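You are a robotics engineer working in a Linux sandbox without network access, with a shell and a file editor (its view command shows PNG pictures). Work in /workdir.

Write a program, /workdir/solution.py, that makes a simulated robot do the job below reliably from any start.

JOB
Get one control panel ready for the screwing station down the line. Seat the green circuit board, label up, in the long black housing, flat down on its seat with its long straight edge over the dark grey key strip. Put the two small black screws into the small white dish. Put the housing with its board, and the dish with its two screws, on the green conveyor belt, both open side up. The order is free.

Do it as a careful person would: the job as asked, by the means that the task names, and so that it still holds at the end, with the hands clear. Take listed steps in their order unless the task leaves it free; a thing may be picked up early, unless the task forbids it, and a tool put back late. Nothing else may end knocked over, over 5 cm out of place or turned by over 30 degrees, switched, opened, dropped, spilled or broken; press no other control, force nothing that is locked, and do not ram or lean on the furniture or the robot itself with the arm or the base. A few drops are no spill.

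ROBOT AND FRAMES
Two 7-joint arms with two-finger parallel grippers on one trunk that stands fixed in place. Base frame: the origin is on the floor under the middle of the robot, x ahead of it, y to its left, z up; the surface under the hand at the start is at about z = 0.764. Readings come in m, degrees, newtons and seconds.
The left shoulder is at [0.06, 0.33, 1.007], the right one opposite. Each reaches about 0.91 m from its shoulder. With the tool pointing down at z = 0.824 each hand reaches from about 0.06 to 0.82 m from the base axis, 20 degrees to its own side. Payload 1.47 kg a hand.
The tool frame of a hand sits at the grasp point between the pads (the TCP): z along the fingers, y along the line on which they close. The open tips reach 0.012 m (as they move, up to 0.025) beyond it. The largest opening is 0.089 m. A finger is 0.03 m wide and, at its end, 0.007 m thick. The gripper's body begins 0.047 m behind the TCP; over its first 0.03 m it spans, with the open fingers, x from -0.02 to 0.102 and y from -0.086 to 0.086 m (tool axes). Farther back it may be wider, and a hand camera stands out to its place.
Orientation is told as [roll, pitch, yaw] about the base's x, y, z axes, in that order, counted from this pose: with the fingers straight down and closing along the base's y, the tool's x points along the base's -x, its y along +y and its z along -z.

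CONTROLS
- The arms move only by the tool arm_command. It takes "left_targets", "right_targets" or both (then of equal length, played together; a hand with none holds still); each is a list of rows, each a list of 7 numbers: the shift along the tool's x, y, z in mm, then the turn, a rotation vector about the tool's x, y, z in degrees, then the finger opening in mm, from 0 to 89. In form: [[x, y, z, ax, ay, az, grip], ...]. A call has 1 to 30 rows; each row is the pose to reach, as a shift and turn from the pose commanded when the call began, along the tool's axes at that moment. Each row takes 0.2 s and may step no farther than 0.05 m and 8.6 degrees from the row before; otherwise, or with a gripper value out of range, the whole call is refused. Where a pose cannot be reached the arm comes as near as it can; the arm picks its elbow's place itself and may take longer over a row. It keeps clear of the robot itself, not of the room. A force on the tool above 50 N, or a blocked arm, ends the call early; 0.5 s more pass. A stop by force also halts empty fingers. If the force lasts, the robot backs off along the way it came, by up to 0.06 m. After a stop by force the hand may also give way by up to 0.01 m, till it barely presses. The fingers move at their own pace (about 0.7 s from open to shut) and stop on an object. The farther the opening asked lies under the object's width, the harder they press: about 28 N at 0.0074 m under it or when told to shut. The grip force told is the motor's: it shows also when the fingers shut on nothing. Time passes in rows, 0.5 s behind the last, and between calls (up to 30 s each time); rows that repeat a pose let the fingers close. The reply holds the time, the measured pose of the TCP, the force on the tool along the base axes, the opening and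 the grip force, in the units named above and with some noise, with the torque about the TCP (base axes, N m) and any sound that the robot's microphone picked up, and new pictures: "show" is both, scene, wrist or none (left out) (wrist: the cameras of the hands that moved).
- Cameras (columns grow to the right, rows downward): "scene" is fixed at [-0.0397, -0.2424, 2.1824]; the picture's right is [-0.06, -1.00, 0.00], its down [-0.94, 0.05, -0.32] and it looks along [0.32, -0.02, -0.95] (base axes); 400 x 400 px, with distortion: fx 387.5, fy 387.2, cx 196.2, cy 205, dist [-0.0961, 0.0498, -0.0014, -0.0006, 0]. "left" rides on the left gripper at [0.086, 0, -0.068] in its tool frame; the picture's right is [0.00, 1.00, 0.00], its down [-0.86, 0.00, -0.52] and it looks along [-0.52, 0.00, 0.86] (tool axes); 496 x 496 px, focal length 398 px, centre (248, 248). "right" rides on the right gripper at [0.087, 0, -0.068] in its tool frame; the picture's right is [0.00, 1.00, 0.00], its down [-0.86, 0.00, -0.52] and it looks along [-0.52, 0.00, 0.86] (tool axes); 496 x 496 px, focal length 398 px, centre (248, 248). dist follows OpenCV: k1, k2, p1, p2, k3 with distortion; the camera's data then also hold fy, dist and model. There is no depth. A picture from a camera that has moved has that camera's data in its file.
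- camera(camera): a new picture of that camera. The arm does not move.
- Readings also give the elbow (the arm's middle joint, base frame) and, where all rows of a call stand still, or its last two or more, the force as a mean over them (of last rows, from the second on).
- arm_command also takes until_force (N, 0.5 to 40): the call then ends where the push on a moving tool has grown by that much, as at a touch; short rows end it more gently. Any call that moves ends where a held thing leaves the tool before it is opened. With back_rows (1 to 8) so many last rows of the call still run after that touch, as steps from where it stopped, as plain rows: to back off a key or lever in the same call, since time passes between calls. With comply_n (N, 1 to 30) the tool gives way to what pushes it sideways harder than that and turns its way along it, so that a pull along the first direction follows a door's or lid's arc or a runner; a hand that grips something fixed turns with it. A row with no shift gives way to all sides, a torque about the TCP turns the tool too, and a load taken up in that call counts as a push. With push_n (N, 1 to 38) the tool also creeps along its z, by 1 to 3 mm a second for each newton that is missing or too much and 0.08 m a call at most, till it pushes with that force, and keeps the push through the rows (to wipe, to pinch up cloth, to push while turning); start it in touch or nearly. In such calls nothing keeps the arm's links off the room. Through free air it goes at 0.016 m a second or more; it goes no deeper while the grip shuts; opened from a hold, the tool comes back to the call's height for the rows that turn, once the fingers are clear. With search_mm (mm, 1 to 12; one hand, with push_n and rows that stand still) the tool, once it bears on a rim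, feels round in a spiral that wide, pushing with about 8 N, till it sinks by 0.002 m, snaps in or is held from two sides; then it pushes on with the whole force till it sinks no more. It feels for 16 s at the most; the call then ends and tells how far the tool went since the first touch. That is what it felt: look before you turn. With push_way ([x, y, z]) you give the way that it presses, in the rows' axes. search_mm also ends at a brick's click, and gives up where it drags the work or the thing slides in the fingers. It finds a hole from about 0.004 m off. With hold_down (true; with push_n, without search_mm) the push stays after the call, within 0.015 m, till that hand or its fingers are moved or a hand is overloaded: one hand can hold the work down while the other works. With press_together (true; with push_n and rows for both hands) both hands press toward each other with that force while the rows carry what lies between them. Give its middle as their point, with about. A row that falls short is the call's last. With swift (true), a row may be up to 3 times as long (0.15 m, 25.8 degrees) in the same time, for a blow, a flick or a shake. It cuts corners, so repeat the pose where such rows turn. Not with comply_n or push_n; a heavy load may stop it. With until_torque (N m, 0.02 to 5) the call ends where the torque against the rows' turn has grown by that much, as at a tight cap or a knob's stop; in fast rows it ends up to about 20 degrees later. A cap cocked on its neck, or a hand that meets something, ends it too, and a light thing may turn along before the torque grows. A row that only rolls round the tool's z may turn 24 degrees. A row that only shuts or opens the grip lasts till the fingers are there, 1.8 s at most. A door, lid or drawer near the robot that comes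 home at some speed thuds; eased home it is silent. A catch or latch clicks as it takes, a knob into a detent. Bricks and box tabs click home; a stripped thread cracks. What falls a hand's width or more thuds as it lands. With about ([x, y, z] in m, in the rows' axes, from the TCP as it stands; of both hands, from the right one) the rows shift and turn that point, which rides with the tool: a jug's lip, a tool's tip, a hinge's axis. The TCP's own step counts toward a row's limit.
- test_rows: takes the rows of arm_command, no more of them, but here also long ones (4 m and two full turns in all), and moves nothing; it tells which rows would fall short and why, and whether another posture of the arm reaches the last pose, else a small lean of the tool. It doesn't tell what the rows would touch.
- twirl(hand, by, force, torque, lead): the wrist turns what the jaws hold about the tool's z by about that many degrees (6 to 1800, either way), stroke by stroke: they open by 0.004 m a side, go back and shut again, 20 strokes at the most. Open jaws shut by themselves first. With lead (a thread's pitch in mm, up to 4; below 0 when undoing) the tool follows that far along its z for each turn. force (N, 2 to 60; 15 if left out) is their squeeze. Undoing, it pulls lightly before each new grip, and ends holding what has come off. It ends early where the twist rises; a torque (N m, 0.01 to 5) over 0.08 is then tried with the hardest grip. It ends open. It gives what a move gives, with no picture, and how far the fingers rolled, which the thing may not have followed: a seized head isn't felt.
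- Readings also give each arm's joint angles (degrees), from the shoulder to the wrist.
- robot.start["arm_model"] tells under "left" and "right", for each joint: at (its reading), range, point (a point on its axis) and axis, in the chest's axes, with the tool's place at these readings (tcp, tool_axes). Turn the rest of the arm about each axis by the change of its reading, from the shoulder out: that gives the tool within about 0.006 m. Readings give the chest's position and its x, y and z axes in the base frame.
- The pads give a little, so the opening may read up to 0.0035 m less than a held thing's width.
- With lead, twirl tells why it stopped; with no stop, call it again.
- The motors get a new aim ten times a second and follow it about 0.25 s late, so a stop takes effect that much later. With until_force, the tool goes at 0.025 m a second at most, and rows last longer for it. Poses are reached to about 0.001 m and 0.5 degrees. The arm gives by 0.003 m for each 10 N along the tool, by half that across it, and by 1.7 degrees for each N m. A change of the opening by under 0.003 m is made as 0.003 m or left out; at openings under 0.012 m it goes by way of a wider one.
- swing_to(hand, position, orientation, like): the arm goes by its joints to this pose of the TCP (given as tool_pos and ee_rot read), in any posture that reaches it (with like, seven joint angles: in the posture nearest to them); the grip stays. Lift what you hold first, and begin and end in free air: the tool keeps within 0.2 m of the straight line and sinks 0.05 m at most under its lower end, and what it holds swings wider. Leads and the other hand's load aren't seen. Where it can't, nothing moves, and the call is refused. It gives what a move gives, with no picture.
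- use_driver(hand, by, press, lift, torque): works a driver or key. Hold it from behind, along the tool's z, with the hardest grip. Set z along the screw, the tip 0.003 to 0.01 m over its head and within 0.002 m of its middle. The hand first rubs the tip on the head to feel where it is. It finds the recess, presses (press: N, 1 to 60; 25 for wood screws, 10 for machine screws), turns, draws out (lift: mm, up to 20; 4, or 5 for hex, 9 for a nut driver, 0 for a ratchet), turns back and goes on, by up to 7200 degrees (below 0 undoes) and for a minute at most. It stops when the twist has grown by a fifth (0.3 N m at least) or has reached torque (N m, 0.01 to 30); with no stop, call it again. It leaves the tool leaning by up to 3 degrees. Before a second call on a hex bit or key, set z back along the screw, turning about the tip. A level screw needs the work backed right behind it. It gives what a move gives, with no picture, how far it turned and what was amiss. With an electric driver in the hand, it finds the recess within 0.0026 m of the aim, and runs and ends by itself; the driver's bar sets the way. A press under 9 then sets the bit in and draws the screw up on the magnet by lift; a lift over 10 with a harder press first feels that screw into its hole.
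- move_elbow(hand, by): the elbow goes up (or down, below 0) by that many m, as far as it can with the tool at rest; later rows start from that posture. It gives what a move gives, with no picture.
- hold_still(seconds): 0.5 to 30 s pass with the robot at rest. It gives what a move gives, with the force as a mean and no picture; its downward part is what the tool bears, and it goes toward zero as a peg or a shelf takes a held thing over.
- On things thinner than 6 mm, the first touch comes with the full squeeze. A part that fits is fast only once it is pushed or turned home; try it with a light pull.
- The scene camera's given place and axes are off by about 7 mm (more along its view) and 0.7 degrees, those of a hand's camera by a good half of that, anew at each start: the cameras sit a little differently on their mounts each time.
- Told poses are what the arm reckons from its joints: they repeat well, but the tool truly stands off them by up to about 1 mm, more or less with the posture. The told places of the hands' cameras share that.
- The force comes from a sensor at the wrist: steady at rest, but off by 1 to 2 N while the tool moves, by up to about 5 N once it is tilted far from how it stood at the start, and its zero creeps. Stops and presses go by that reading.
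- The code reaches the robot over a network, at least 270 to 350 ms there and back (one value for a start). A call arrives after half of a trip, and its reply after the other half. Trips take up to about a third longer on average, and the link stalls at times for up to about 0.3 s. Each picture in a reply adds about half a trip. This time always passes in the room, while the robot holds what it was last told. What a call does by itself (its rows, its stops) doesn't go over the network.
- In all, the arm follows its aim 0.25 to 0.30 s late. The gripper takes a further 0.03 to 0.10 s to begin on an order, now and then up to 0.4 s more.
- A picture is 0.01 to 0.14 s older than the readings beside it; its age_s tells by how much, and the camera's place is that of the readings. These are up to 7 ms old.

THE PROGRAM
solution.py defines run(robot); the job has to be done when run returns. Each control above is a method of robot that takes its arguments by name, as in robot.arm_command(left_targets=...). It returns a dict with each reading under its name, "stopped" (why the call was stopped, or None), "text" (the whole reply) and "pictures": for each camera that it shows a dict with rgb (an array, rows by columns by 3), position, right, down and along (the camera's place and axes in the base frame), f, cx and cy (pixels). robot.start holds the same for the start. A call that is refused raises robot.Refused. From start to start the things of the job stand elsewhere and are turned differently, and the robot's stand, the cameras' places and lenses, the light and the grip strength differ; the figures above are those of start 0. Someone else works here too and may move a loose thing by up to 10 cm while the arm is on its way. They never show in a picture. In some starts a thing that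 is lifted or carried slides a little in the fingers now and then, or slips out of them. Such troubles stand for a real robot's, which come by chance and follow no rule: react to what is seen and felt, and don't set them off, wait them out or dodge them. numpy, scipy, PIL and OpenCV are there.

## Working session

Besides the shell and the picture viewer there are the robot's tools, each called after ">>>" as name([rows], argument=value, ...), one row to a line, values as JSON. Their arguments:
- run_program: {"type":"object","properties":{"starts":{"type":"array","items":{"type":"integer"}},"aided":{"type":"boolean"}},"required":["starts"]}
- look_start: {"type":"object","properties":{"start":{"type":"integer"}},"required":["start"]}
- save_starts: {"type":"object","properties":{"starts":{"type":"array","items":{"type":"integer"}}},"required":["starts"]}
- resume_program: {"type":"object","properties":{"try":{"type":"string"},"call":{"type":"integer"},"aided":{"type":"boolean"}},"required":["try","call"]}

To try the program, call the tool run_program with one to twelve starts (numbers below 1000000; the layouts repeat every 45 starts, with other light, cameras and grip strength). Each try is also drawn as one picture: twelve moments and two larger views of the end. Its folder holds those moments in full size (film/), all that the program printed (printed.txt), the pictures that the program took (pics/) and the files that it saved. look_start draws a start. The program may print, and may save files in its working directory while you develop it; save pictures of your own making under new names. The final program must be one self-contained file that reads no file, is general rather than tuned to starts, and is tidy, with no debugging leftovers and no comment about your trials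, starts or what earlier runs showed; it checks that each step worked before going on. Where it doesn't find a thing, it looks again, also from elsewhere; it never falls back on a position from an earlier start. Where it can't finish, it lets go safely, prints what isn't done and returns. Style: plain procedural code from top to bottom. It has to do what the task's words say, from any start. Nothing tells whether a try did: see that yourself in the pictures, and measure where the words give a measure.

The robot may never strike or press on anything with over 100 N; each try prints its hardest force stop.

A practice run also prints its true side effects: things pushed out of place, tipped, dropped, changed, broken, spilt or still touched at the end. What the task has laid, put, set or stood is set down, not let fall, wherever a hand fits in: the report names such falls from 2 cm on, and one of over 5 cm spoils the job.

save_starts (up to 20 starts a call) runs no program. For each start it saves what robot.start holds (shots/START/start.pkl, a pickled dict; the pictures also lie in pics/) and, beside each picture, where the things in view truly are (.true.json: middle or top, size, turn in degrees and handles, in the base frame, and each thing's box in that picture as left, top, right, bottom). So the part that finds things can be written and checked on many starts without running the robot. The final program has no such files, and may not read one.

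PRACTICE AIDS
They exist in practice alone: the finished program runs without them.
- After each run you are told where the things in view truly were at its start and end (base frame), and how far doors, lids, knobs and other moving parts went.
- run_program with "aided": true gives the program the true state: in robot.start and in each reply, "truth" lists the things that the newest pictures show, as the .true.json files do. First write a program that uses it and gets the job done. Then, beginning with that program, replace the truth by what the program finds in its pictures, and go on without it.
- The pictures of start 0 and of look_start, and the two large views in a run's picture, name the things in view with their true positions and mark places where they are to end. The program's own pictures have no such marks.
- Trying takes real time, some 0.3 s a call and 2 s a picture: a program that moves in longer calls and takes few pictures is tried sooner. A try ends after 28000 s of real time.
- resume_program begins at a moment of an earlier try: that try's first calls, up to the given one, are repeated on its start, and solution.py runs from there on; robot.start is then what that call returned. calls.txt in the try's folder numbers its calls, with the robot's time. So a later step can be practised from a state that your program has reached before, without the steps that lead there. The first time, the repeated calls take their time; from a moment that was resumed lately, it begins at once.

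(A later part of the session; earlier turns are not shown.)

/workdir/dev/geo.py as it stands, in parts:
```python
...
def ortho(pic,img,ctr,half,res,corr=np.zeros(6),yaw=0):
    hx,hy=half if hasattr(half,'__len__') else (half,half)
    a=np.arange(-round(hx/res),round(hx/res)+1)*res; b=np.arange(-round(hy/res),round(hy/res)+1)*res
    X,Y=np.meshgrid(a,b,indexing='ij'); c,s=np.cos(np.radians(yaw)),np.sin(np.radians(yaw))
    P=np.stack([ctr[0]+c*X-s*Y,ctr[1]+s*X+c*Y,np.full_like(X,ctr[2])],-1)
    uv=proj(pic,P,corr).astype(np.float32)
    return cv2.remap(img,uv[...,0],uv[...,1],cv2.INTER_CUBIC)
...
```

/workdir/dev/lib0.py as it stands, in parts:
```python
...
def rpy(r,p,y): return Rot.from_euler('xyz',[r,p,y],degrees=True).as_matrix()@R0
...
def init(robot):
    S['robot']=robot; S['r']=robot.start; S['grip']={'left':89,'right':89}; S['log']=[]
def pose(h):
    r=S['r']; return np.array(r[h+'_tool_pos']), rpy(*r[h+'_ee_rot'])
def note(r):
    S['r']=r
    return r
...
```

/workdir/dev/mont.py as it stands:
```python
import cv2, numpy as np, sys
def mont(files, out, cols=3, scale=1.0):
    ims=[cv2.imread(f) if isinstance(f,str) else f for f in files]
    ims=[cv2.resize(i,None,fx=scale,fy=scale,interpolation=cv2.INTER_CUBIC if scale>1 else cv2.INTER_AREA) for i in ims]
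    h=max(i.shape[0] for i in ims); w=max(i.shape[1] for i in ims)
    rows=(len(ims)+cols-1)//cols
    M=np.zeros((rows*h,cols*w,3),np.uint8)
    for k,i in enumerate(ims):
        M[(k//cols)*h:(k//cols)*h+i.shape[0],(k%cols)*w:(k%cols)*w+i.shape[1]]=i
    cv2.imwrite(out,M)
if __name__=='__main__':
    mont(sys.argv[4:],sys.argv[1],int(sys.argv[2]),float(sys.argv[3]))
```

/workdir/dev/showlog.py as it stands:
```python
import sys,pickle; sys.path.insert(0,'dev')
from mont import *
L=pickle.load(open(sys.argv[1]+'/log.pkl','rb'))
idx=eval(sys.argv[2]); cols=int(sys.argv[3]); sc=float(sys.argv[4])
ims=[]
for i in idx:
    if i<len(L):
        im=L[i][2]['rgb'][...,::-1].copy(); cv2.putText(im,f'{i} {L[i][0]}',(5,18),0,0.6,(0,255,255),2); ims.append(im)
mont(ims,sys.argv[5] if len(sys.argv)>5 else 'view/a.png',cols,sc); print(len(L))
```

View /workdir/view/a.png

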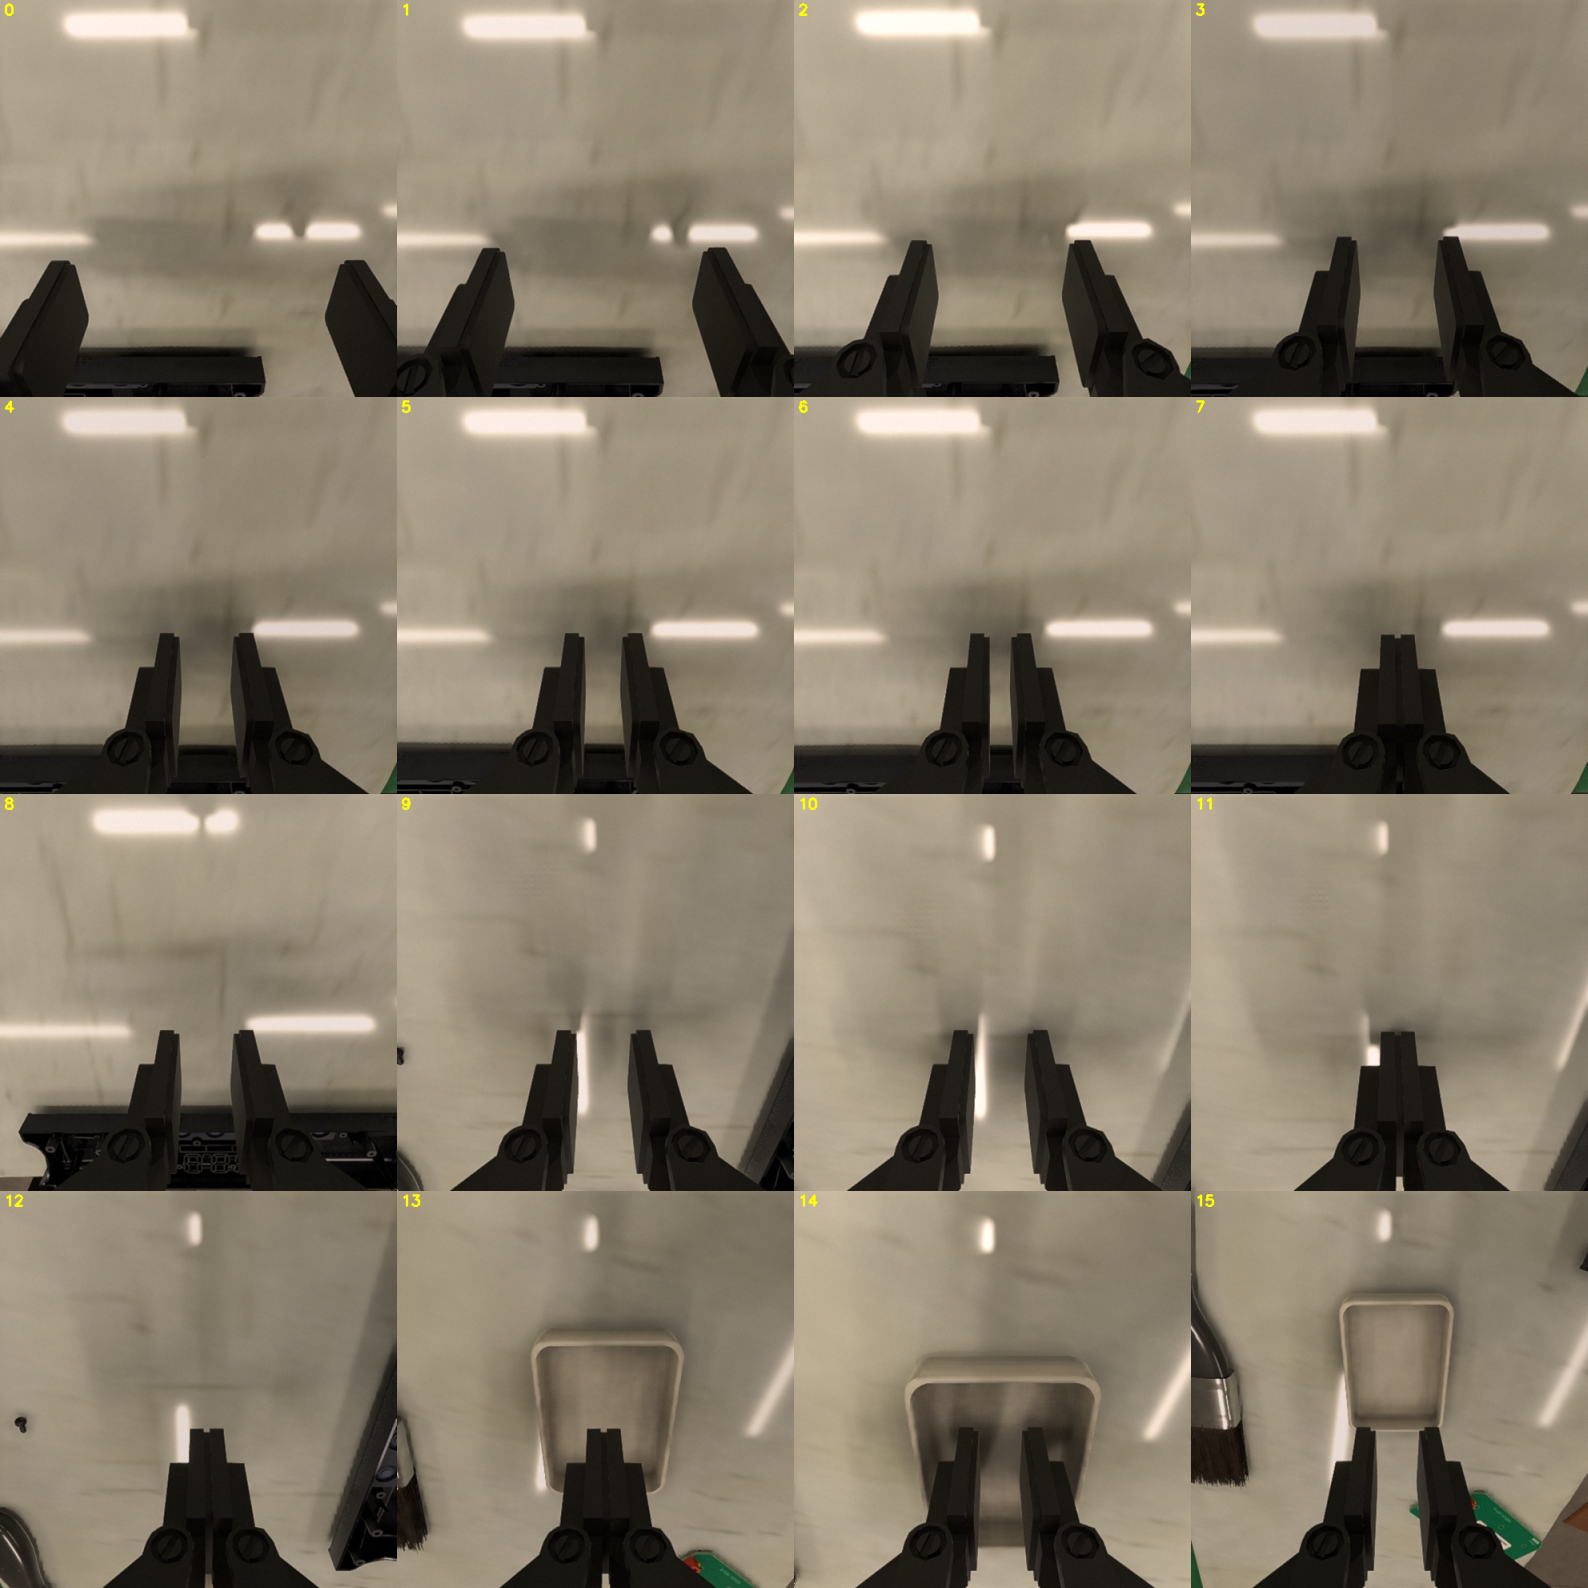

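View /workdir/view/b.png

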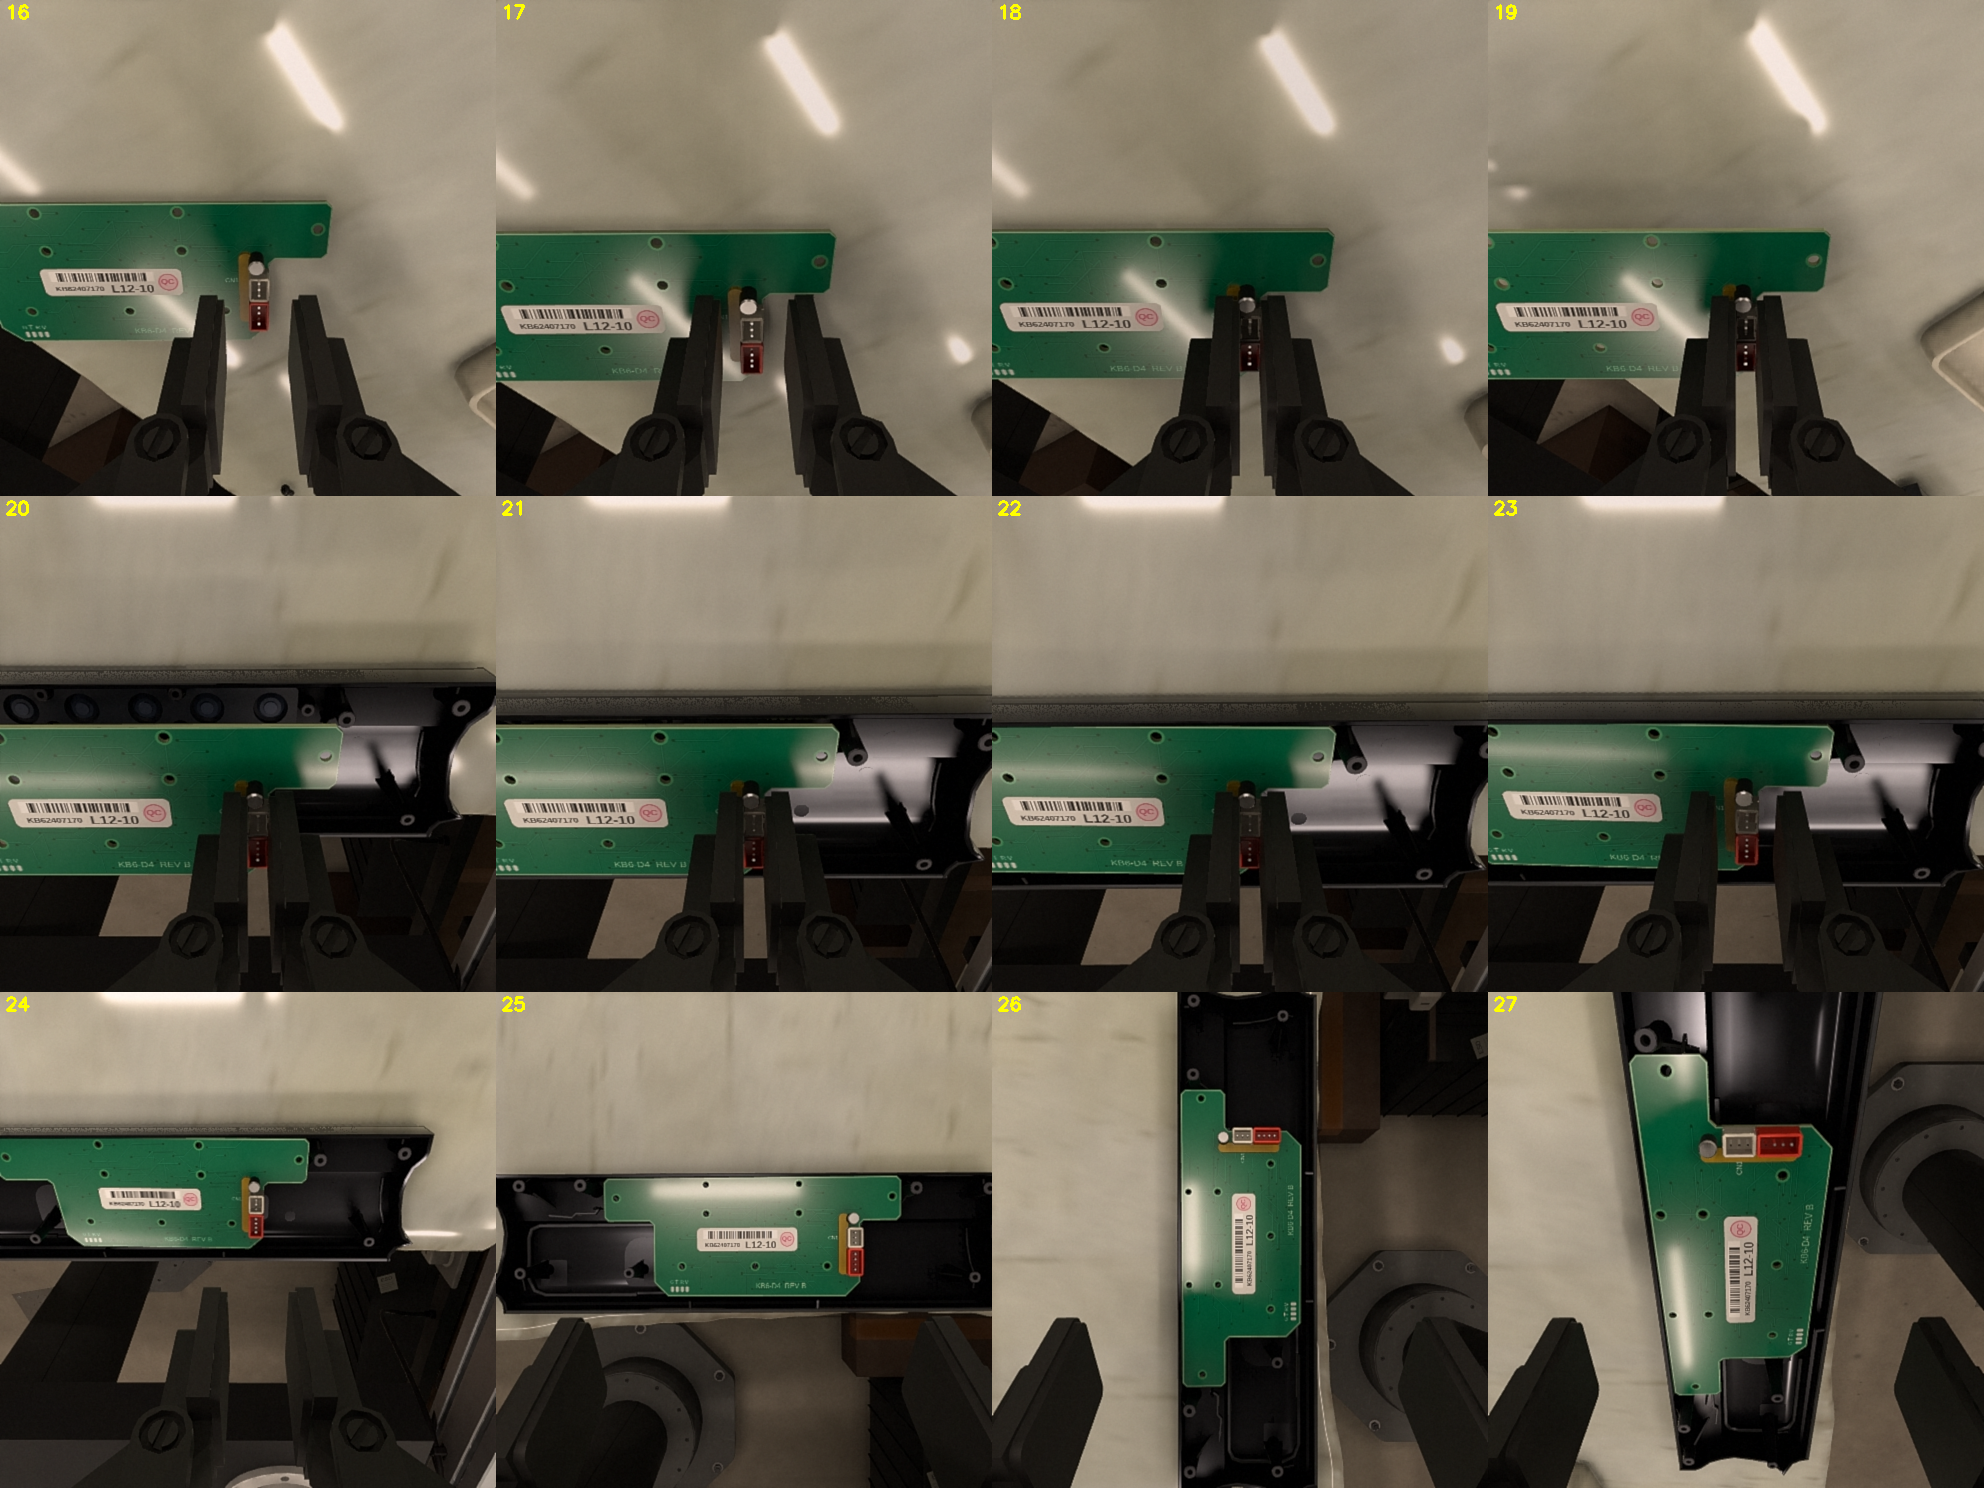

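```bash
cd /workdir; python3 dev/showlog.py runs/005_start0 "range(28,43)" 4 0.9 view/a.png; python3 - <<'E'
import sys; sys.path.insert(0,'dev')
from geo import *
L=pickle.load(open('runs/004_start0/log.pkl','rb'))
pics=[l[2] for l in L if l[1]=='right']
corr,P=pickle.load(open('dev/tri1.pkl','rb'))
ims=[]
for i in (1,2,4,6,7,8,9,10):
    p=pics[i]
    img=(255*(p['rgb'][...,::-1]/255.)**0.45).astype(np.uint8)
    o=ortho(p,img,[0.419+0.02,-0.249-0.075,0.780],(0.02,0.02),0.0001,corr)
    o[::50,::6]=(0,255,255);o[::6,::50]=(0,255,255)
    ims.append(o)
cv2.imwrite('view/b.png',np.vstack([np.hstack(ims[:4]),np.hstack(ims[4:])]))
E
```

```text
43
```

View /workdir/view/a.png

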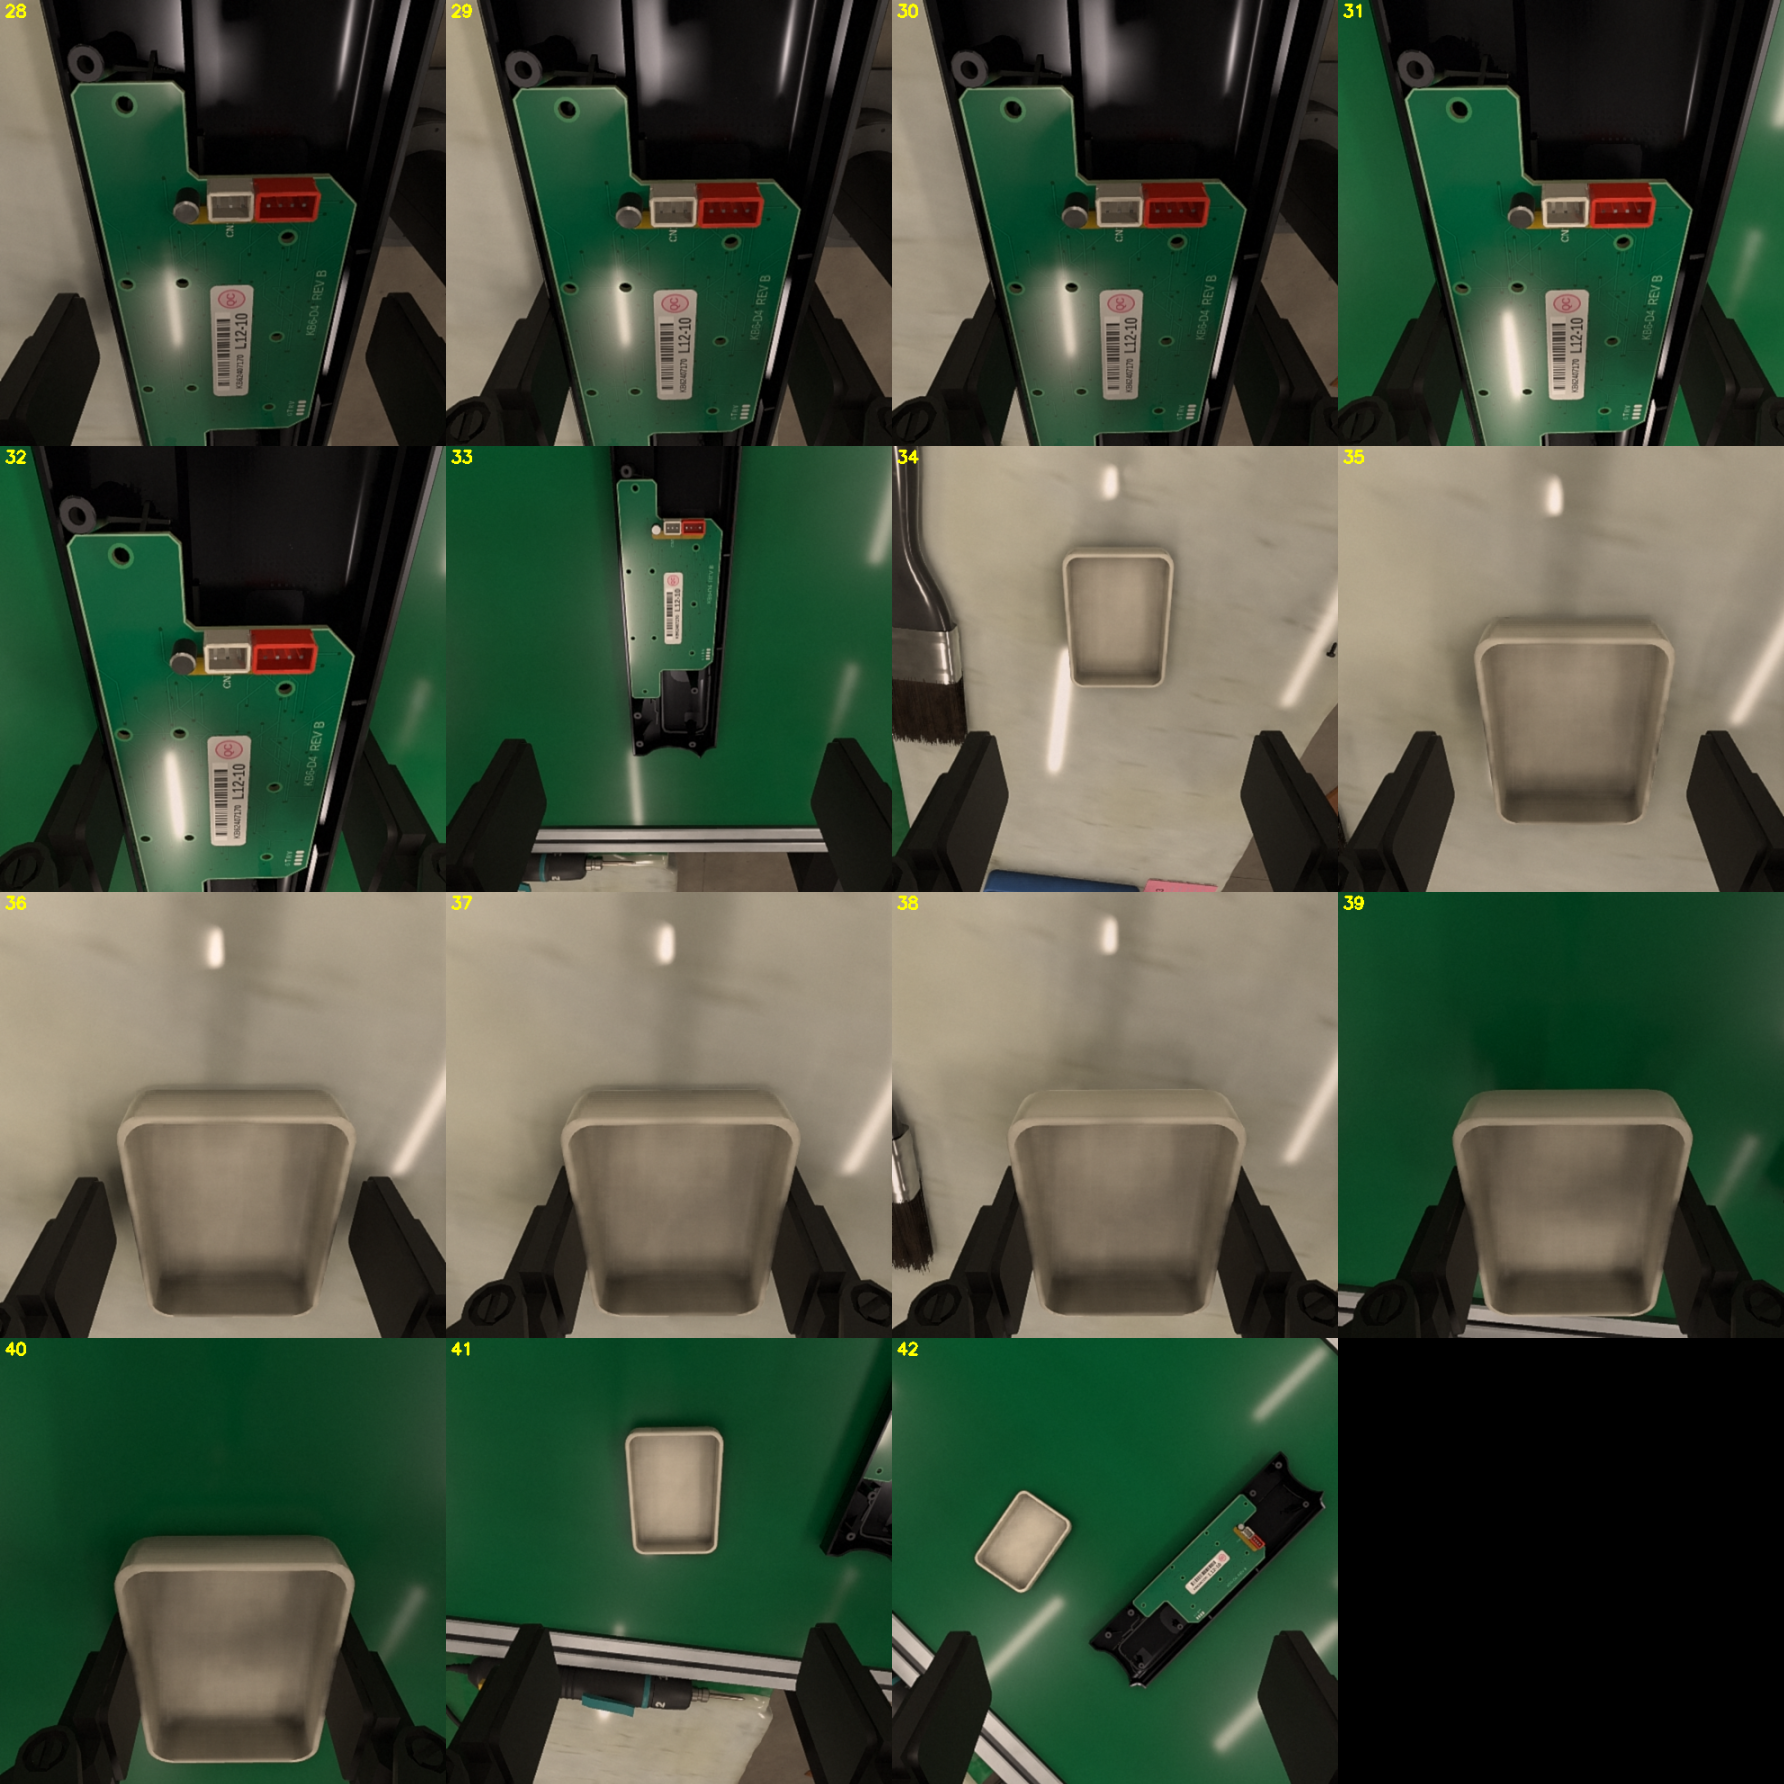

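View /workdir/view/b.png

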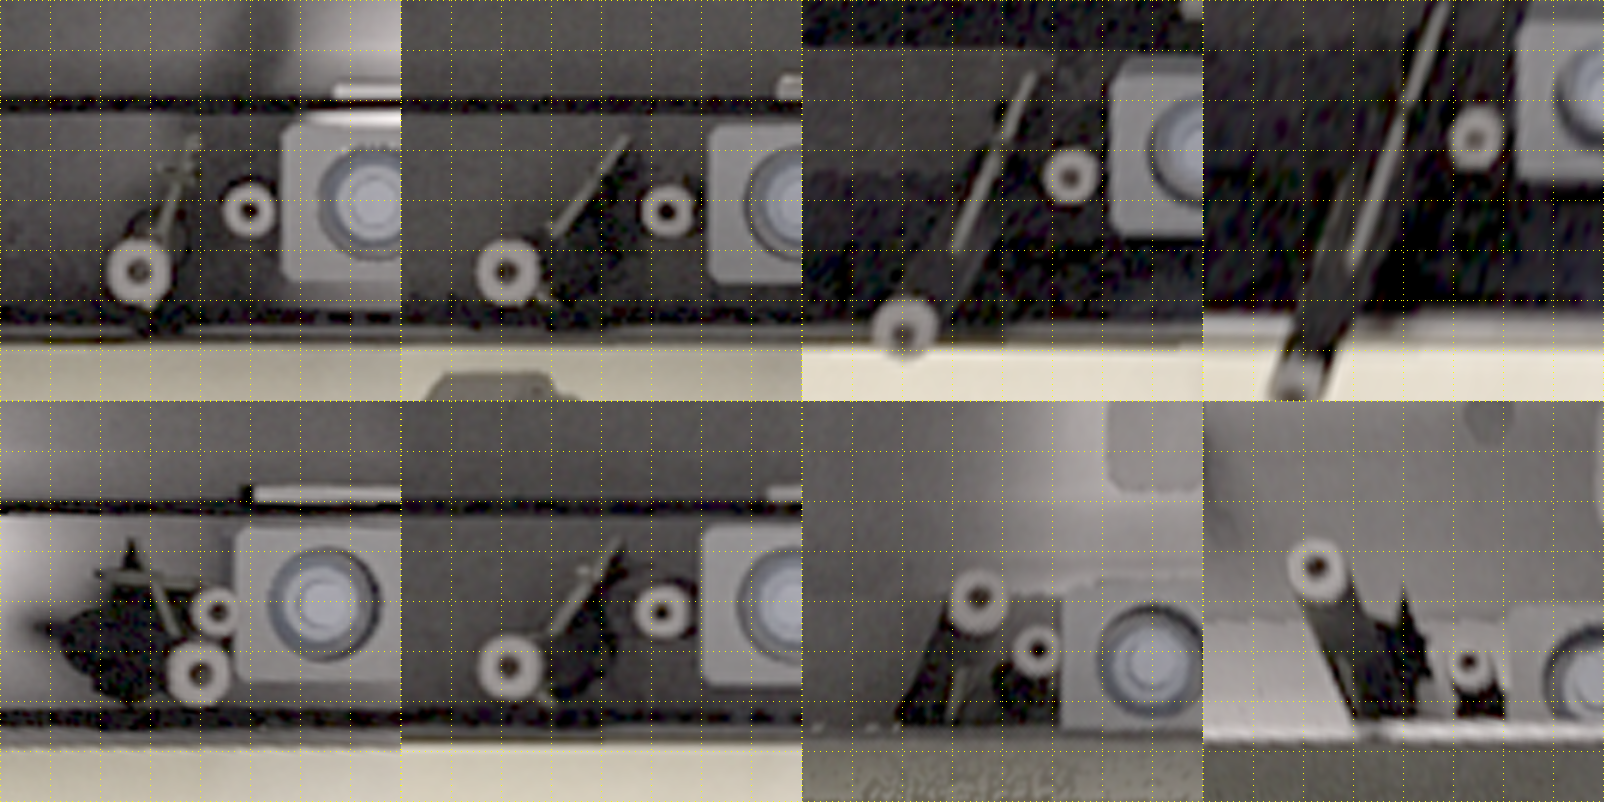

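```bash
cd /workdir; cat > dev/e3.py <<'E'
import time
def run(robot):
    init(robot)
    t=time.time()
    r=note(robot.swing_to(hand='left',position=[0.33,0.42,1.06],orientation=[0,0,90])); print(r['left_tool_pos'],r['left_ee_rot'],r['left_joint angles'],r['time'])
    p=np.array([0.416,-0.30,0.93]); R=rpy(0,0,180)
    r=note(robot.swing_to(hand='right',position=list(p),orientation=[0,0,180],like=[5,0,0,130,0,50,5])); print(r['text'])
    cmd=[p.copy(),R]
    def rel(d,yaw=0,n=1,hold=0,**kw):
        d=np.array(d,float)
        w=cmd[1].T@np.array([0,0,yaw])
        rows=[[*(cmd[1].T@d*k/n),*(w*k/n),20] for k in range(1,n+1)]
        rows+=[rows[-1]]*hold
        r=note(robot.arm_command(right_targets=[[float(v) for v in x] for x in rows],**kw))
        cmd[0]=cmd[0]+d/1000; cmd[1]=Rot.from_euler('z',yaw,degrees=True).as_matrix()@cmd[1]
        p,R=pose('right')
        print(d,yaw,'err',((p-cmd[0])*1000).round(1),np.degrees(Rot.from_matrix(R@cmd[1].T).as_rotvec()).round(1),r['right_joint angles'],r['stopped'])
    rel([0,0,-60],n=3); rel([0,0,-20]); rel([0,0,-10]); rel([0,0,-10]);rel([0,0,0],hold=3)
    for d in ([0,.5,0],[0,.5,0],[0,.5,0],[0,-.5,0],[0,-.5,0],[0,-.5,0],[0,-.5,0],[.5,0,0],[.5,0,0],[.5,0,0],[-.5,0,0],[-.5,0,0],[-.5,0,0],[0,0,-3],[0,0,-3],[0,0,-3],[0,0,10],[0,1,0],[0,0,-5],[0,0,-5],[0,0,10],[1,0,0],[0,0,-5],[0,0,-5]):
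        rel(d)
    for y in (.3,.3,.3,-.3,-.3,-.3): rel([0,0,0],y)
    for k in range(3):
        rel([0,0,15]); rel([0,0,-15],n=8); 
    rel([0,0,15]); rel([0,0,-15],n=8,until_force=3)
    rel([0,0,100],n=3)
    for (p,o) in [([0.6,0.1,0.79],[0,0,200]),([0.62,0.14,0.79],[0,0,200]),([0.66,0.2,0.79],[0,0,200]),([0.45,0.1,0.79],[0,0,45])]:
        d=cmd[1].T@(np.array(p)-cmd[0])*1000; w=cmd[1].T@np.array([0,0,o[2]-180])
        r=robot.test_rows(right_targets=[[*map(float,d),*map(float,w),20]]); print(r)
    print(time.time()-t)
E
cat dev/lib0.py dev/e3.py > solution.py
```

```text
(no output)
```

>>> run_program(starts=[0], aided=true)

```text
start 0: the program ran to its end; ended at 61 s after 50 calls; force stops 0; side effects: none; picture: runs/006_start0/film.png
truly, at the start (base frame, m): circuit board middle [0.426, 0.106, 0.765], turned -37.0 degrees; board seat top [0.421, -0.248, 0.772], turned -90.0 degrees; small black screw middle [0.394, -0.05, 0.762], turned -177.0 degrees; screw dish top [0.537, -0.048, 0.762], turned 100.0 degrees; small black screw middle [0.534, -0.23, 0.762], turned 147.0 degrees; panel housing middle [0.419, -0.249, 0.775], turned -90.0 degrees; conveyor belt middle [0.285, -0.786, 0.728], turned -90.0 degrees; screw dish middle [0.537, -0.048, 0.769], turned 100.0 degrees; broad dust brush middle [0.661, -0.04, 0.768], turned 92.0 degrees; screwdriver bit middle [0.466, -0.478, 0.771], turned to -0.0 degrees (shut 0.0, open 360.0); torque ring middle [0.499, -0.478, 0.771], turned to -0.0 degrees (shut -90.0, open 90.0); screwdriver trigger middle [0.558, -0.48, 0.795], turned to -0.0 degrees (shut 0.0, open 9.0); silicone key strip middle [0.44, -0.249, 0.767], turned -90.0 degrees; electric screwdriver middle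 [0.593, -0.478, 0.771], turned -90.0 degrees; silicone key strip middle [0.537, 0.267, 0.768], turned -2.0 degrees; silicone key strip middle [0.543, 0.289, 0.768], turned -1.0 degrees
truly, at the end (base frame, m): circuit board middle [0.426, 0.106, 0.765], turned -37.0 degrees; board seat top [0.421, -0.248, 0.772], turned -90.0 degrees; small black screw middle [0.394, -0.05, 0.762], turned -177.0 degrees; screw dish top [0.537, -0.048, 0.762], turned 100.0 degrees; small black screw middle [0.534, -0.23, 0.762], turned 147.0 degrees; panel housing middle [0.419, -0.249, 0.775], turned -90.0 degrees; conveyor belt middle [0.285, -0.786, 0.728], turned -90.0 degrees; screw dish middle [0.537, -0.048, 0.769], turned 100.0 degrees; silicone key strip middle [0.44, -0.249, 0.767], turned -90.0 degrees; screwdriver bit middle [0.466, -0.478, 0.771], turned to -0.0 degrees (shut 0.0, open 360.0); torque ring middle [0.499, -0.478, 0.771], turned to -0.0 degrees (shut -90.0, open 90.0); screwdriver trigger middle [0.558, -0.48, 0.795], turned to -0.0 degrees (shut 0.0, open 9.0); electric screwdriver middle [0.593, -0.478, 0.771], turned -90.0 degrees; lot card middle [0.416, 0.3, 0.761], turned -90.0 degrees; silicone key strip middle [0.543, 0.333, 0.768], turned -3.0 degrees; silicone key strip middle [0.539, 0.311, 0.768], turned -3.0 degrees
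truly, parts that move: screwdriver bit turns from 0 (shut) to 360 (open) degrees: -0 at the start, -0 to -0 on the way, -0 at the end; torque ring turns from -90 (shut) to 90 (open) degrees: -0 at the start, -0 to -0 on the way, -0 at the end; screwdriver trigger turns from 0 (shut) to 9 (open) degrees: -0 at the start, -0 to -0 on the way, -0 at the end; direction switch slides from -5 (shut) to 5 (open) mm: 5 at the start, 5 to 5 on the way, 5 at the end
'truth': [{'name': 'circuit board', 'centre': [0.426, 0.106, 0.765], 'size': [0.148, 0.059, 0.011], 'yaw': -37.0, 'tilt': 0, 'foot_top_z': [0.76, 0.771]}, {'name': 'board seat', 'top': [0.421, -0.248, 0.772], 'size': [0.15, 0.062], 'yaw': -90.0}, {'name': 'small black screw', 'centre': [0.394, -0.05, 0.762], 'size': [0.006, 0.006, 0.01], 'yaw': -177.0, 'tilt': 79, 'foot_top_z': [0.757, 0.766]}, {'name': 'screw dish', 'top': [0.537, -0.048, 0.762], 'size': [0.073, 0.048], 'yaw': 100.0}, {'name': 'small black screw', 'centre': [0.534, -0.23, 0.762], 'size': [0.006, 0.006, 0.01], 'yaw': 147.0, 'tilt': 79, 'foot_top_z': [0.757, 0.766]}, {'name': 'panel housing', 'centre': [0.419, -0.249, 0.775], 'size': [0.264, 0.07, 0.03], 'yaw': -90.0, 'tilt': 0, 'foot_top_z': [0.76, 0.79]}, {'name': 'conveyor belt', 'centre': [0.285, -0.786, 0.728], 'size': [0.5, 3.19, 0.072], 'yaw': -90.0, 'tilt': 0, 'foot_top_z': [0.692, 0.764]}, {'name': 'screw dish', 'centre': [0.537, -0.048, 0.769], 'size': [0.085, 0.06, 0.018], 'yaw': 100.0, 'tilt': 0, 'foot_top_z': [0.76, 0.778]}, {'name': 'silicone key strip', 'centre': [0.44, -0.249, 0.767], 'size': [0.131, 0.016, 0.009], 'yaw': -90.0, 'tilt': 0, 'foot_top_z': [0.762, 0.771]}, {'name': 'screwdriver bit', 'centre': [0.466, -0.478, 0.771], 'moves': 'turns', 'axis': [1.0, 0.0, 0.0], 'pivot': [0.463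, -0.478, 0.771], 'now': -0.0, 'shut_open': [0.0, 360.0]}, {'name': 'torque ring', 'centre': [0.499, -0.478, 0.771], 'handles': [[0.498, -0.478, 0.771]], 'moves': 'turns', 'axis': [1.0, 0.0, 0.0], 'pivot': [0.498, -0.478, 0.771], 'now': -0.0, 'shut_open': [-90.0, 90.0]}, {'name': 'screwdriver trigger', 'centre': [0.558, -0.48, 0.795], 'handles': [[0.541, -0.48, 0.799]], 'moves': 'turns', 'axis': [0.0, -1.0, -0.07], 'pivot': [0.58, -0.479, 0.791], 'now': -0.0, 'shut_open': [0.0, 9.0]}, {'name': 'electric screwdriver', 'centre': [0.593, -0.478, 0.771], 'size': [0.036, 0.036, 0.228], 'yaw': -90.0, 'tilt': 90, 'foot_top_z': [0.752, 0.79]}, {'name': 'lot card', 'centre': [0.416, 0.3, 0.761], 'size': [0.127, 0.076, 0.002], 'yaw': -90.0, 'tilt': 0, 'foot_top_z': [0.76, 0.762]}, {'name': 'direction switch', 'centre': [0.665, -0.484, 0.791], 'handles': [[0.665, -0.485, 0.793]], 'moves': 'slides', 'axis': [0.0, -1.0, -0.07], 'now': 0.005, 'shut_open': [-0.005, 0.005]}, {'name': 'silicone key strip', 'centre': [0.543, 0.333, 0.768], 'size': [0.131, 0.016, 0.009], 'yaw': -3.0, 'tilt': 0, 'foot_top_z': [0.764, 0.773]}], 'pictures': {}}
64.48064947128296
```

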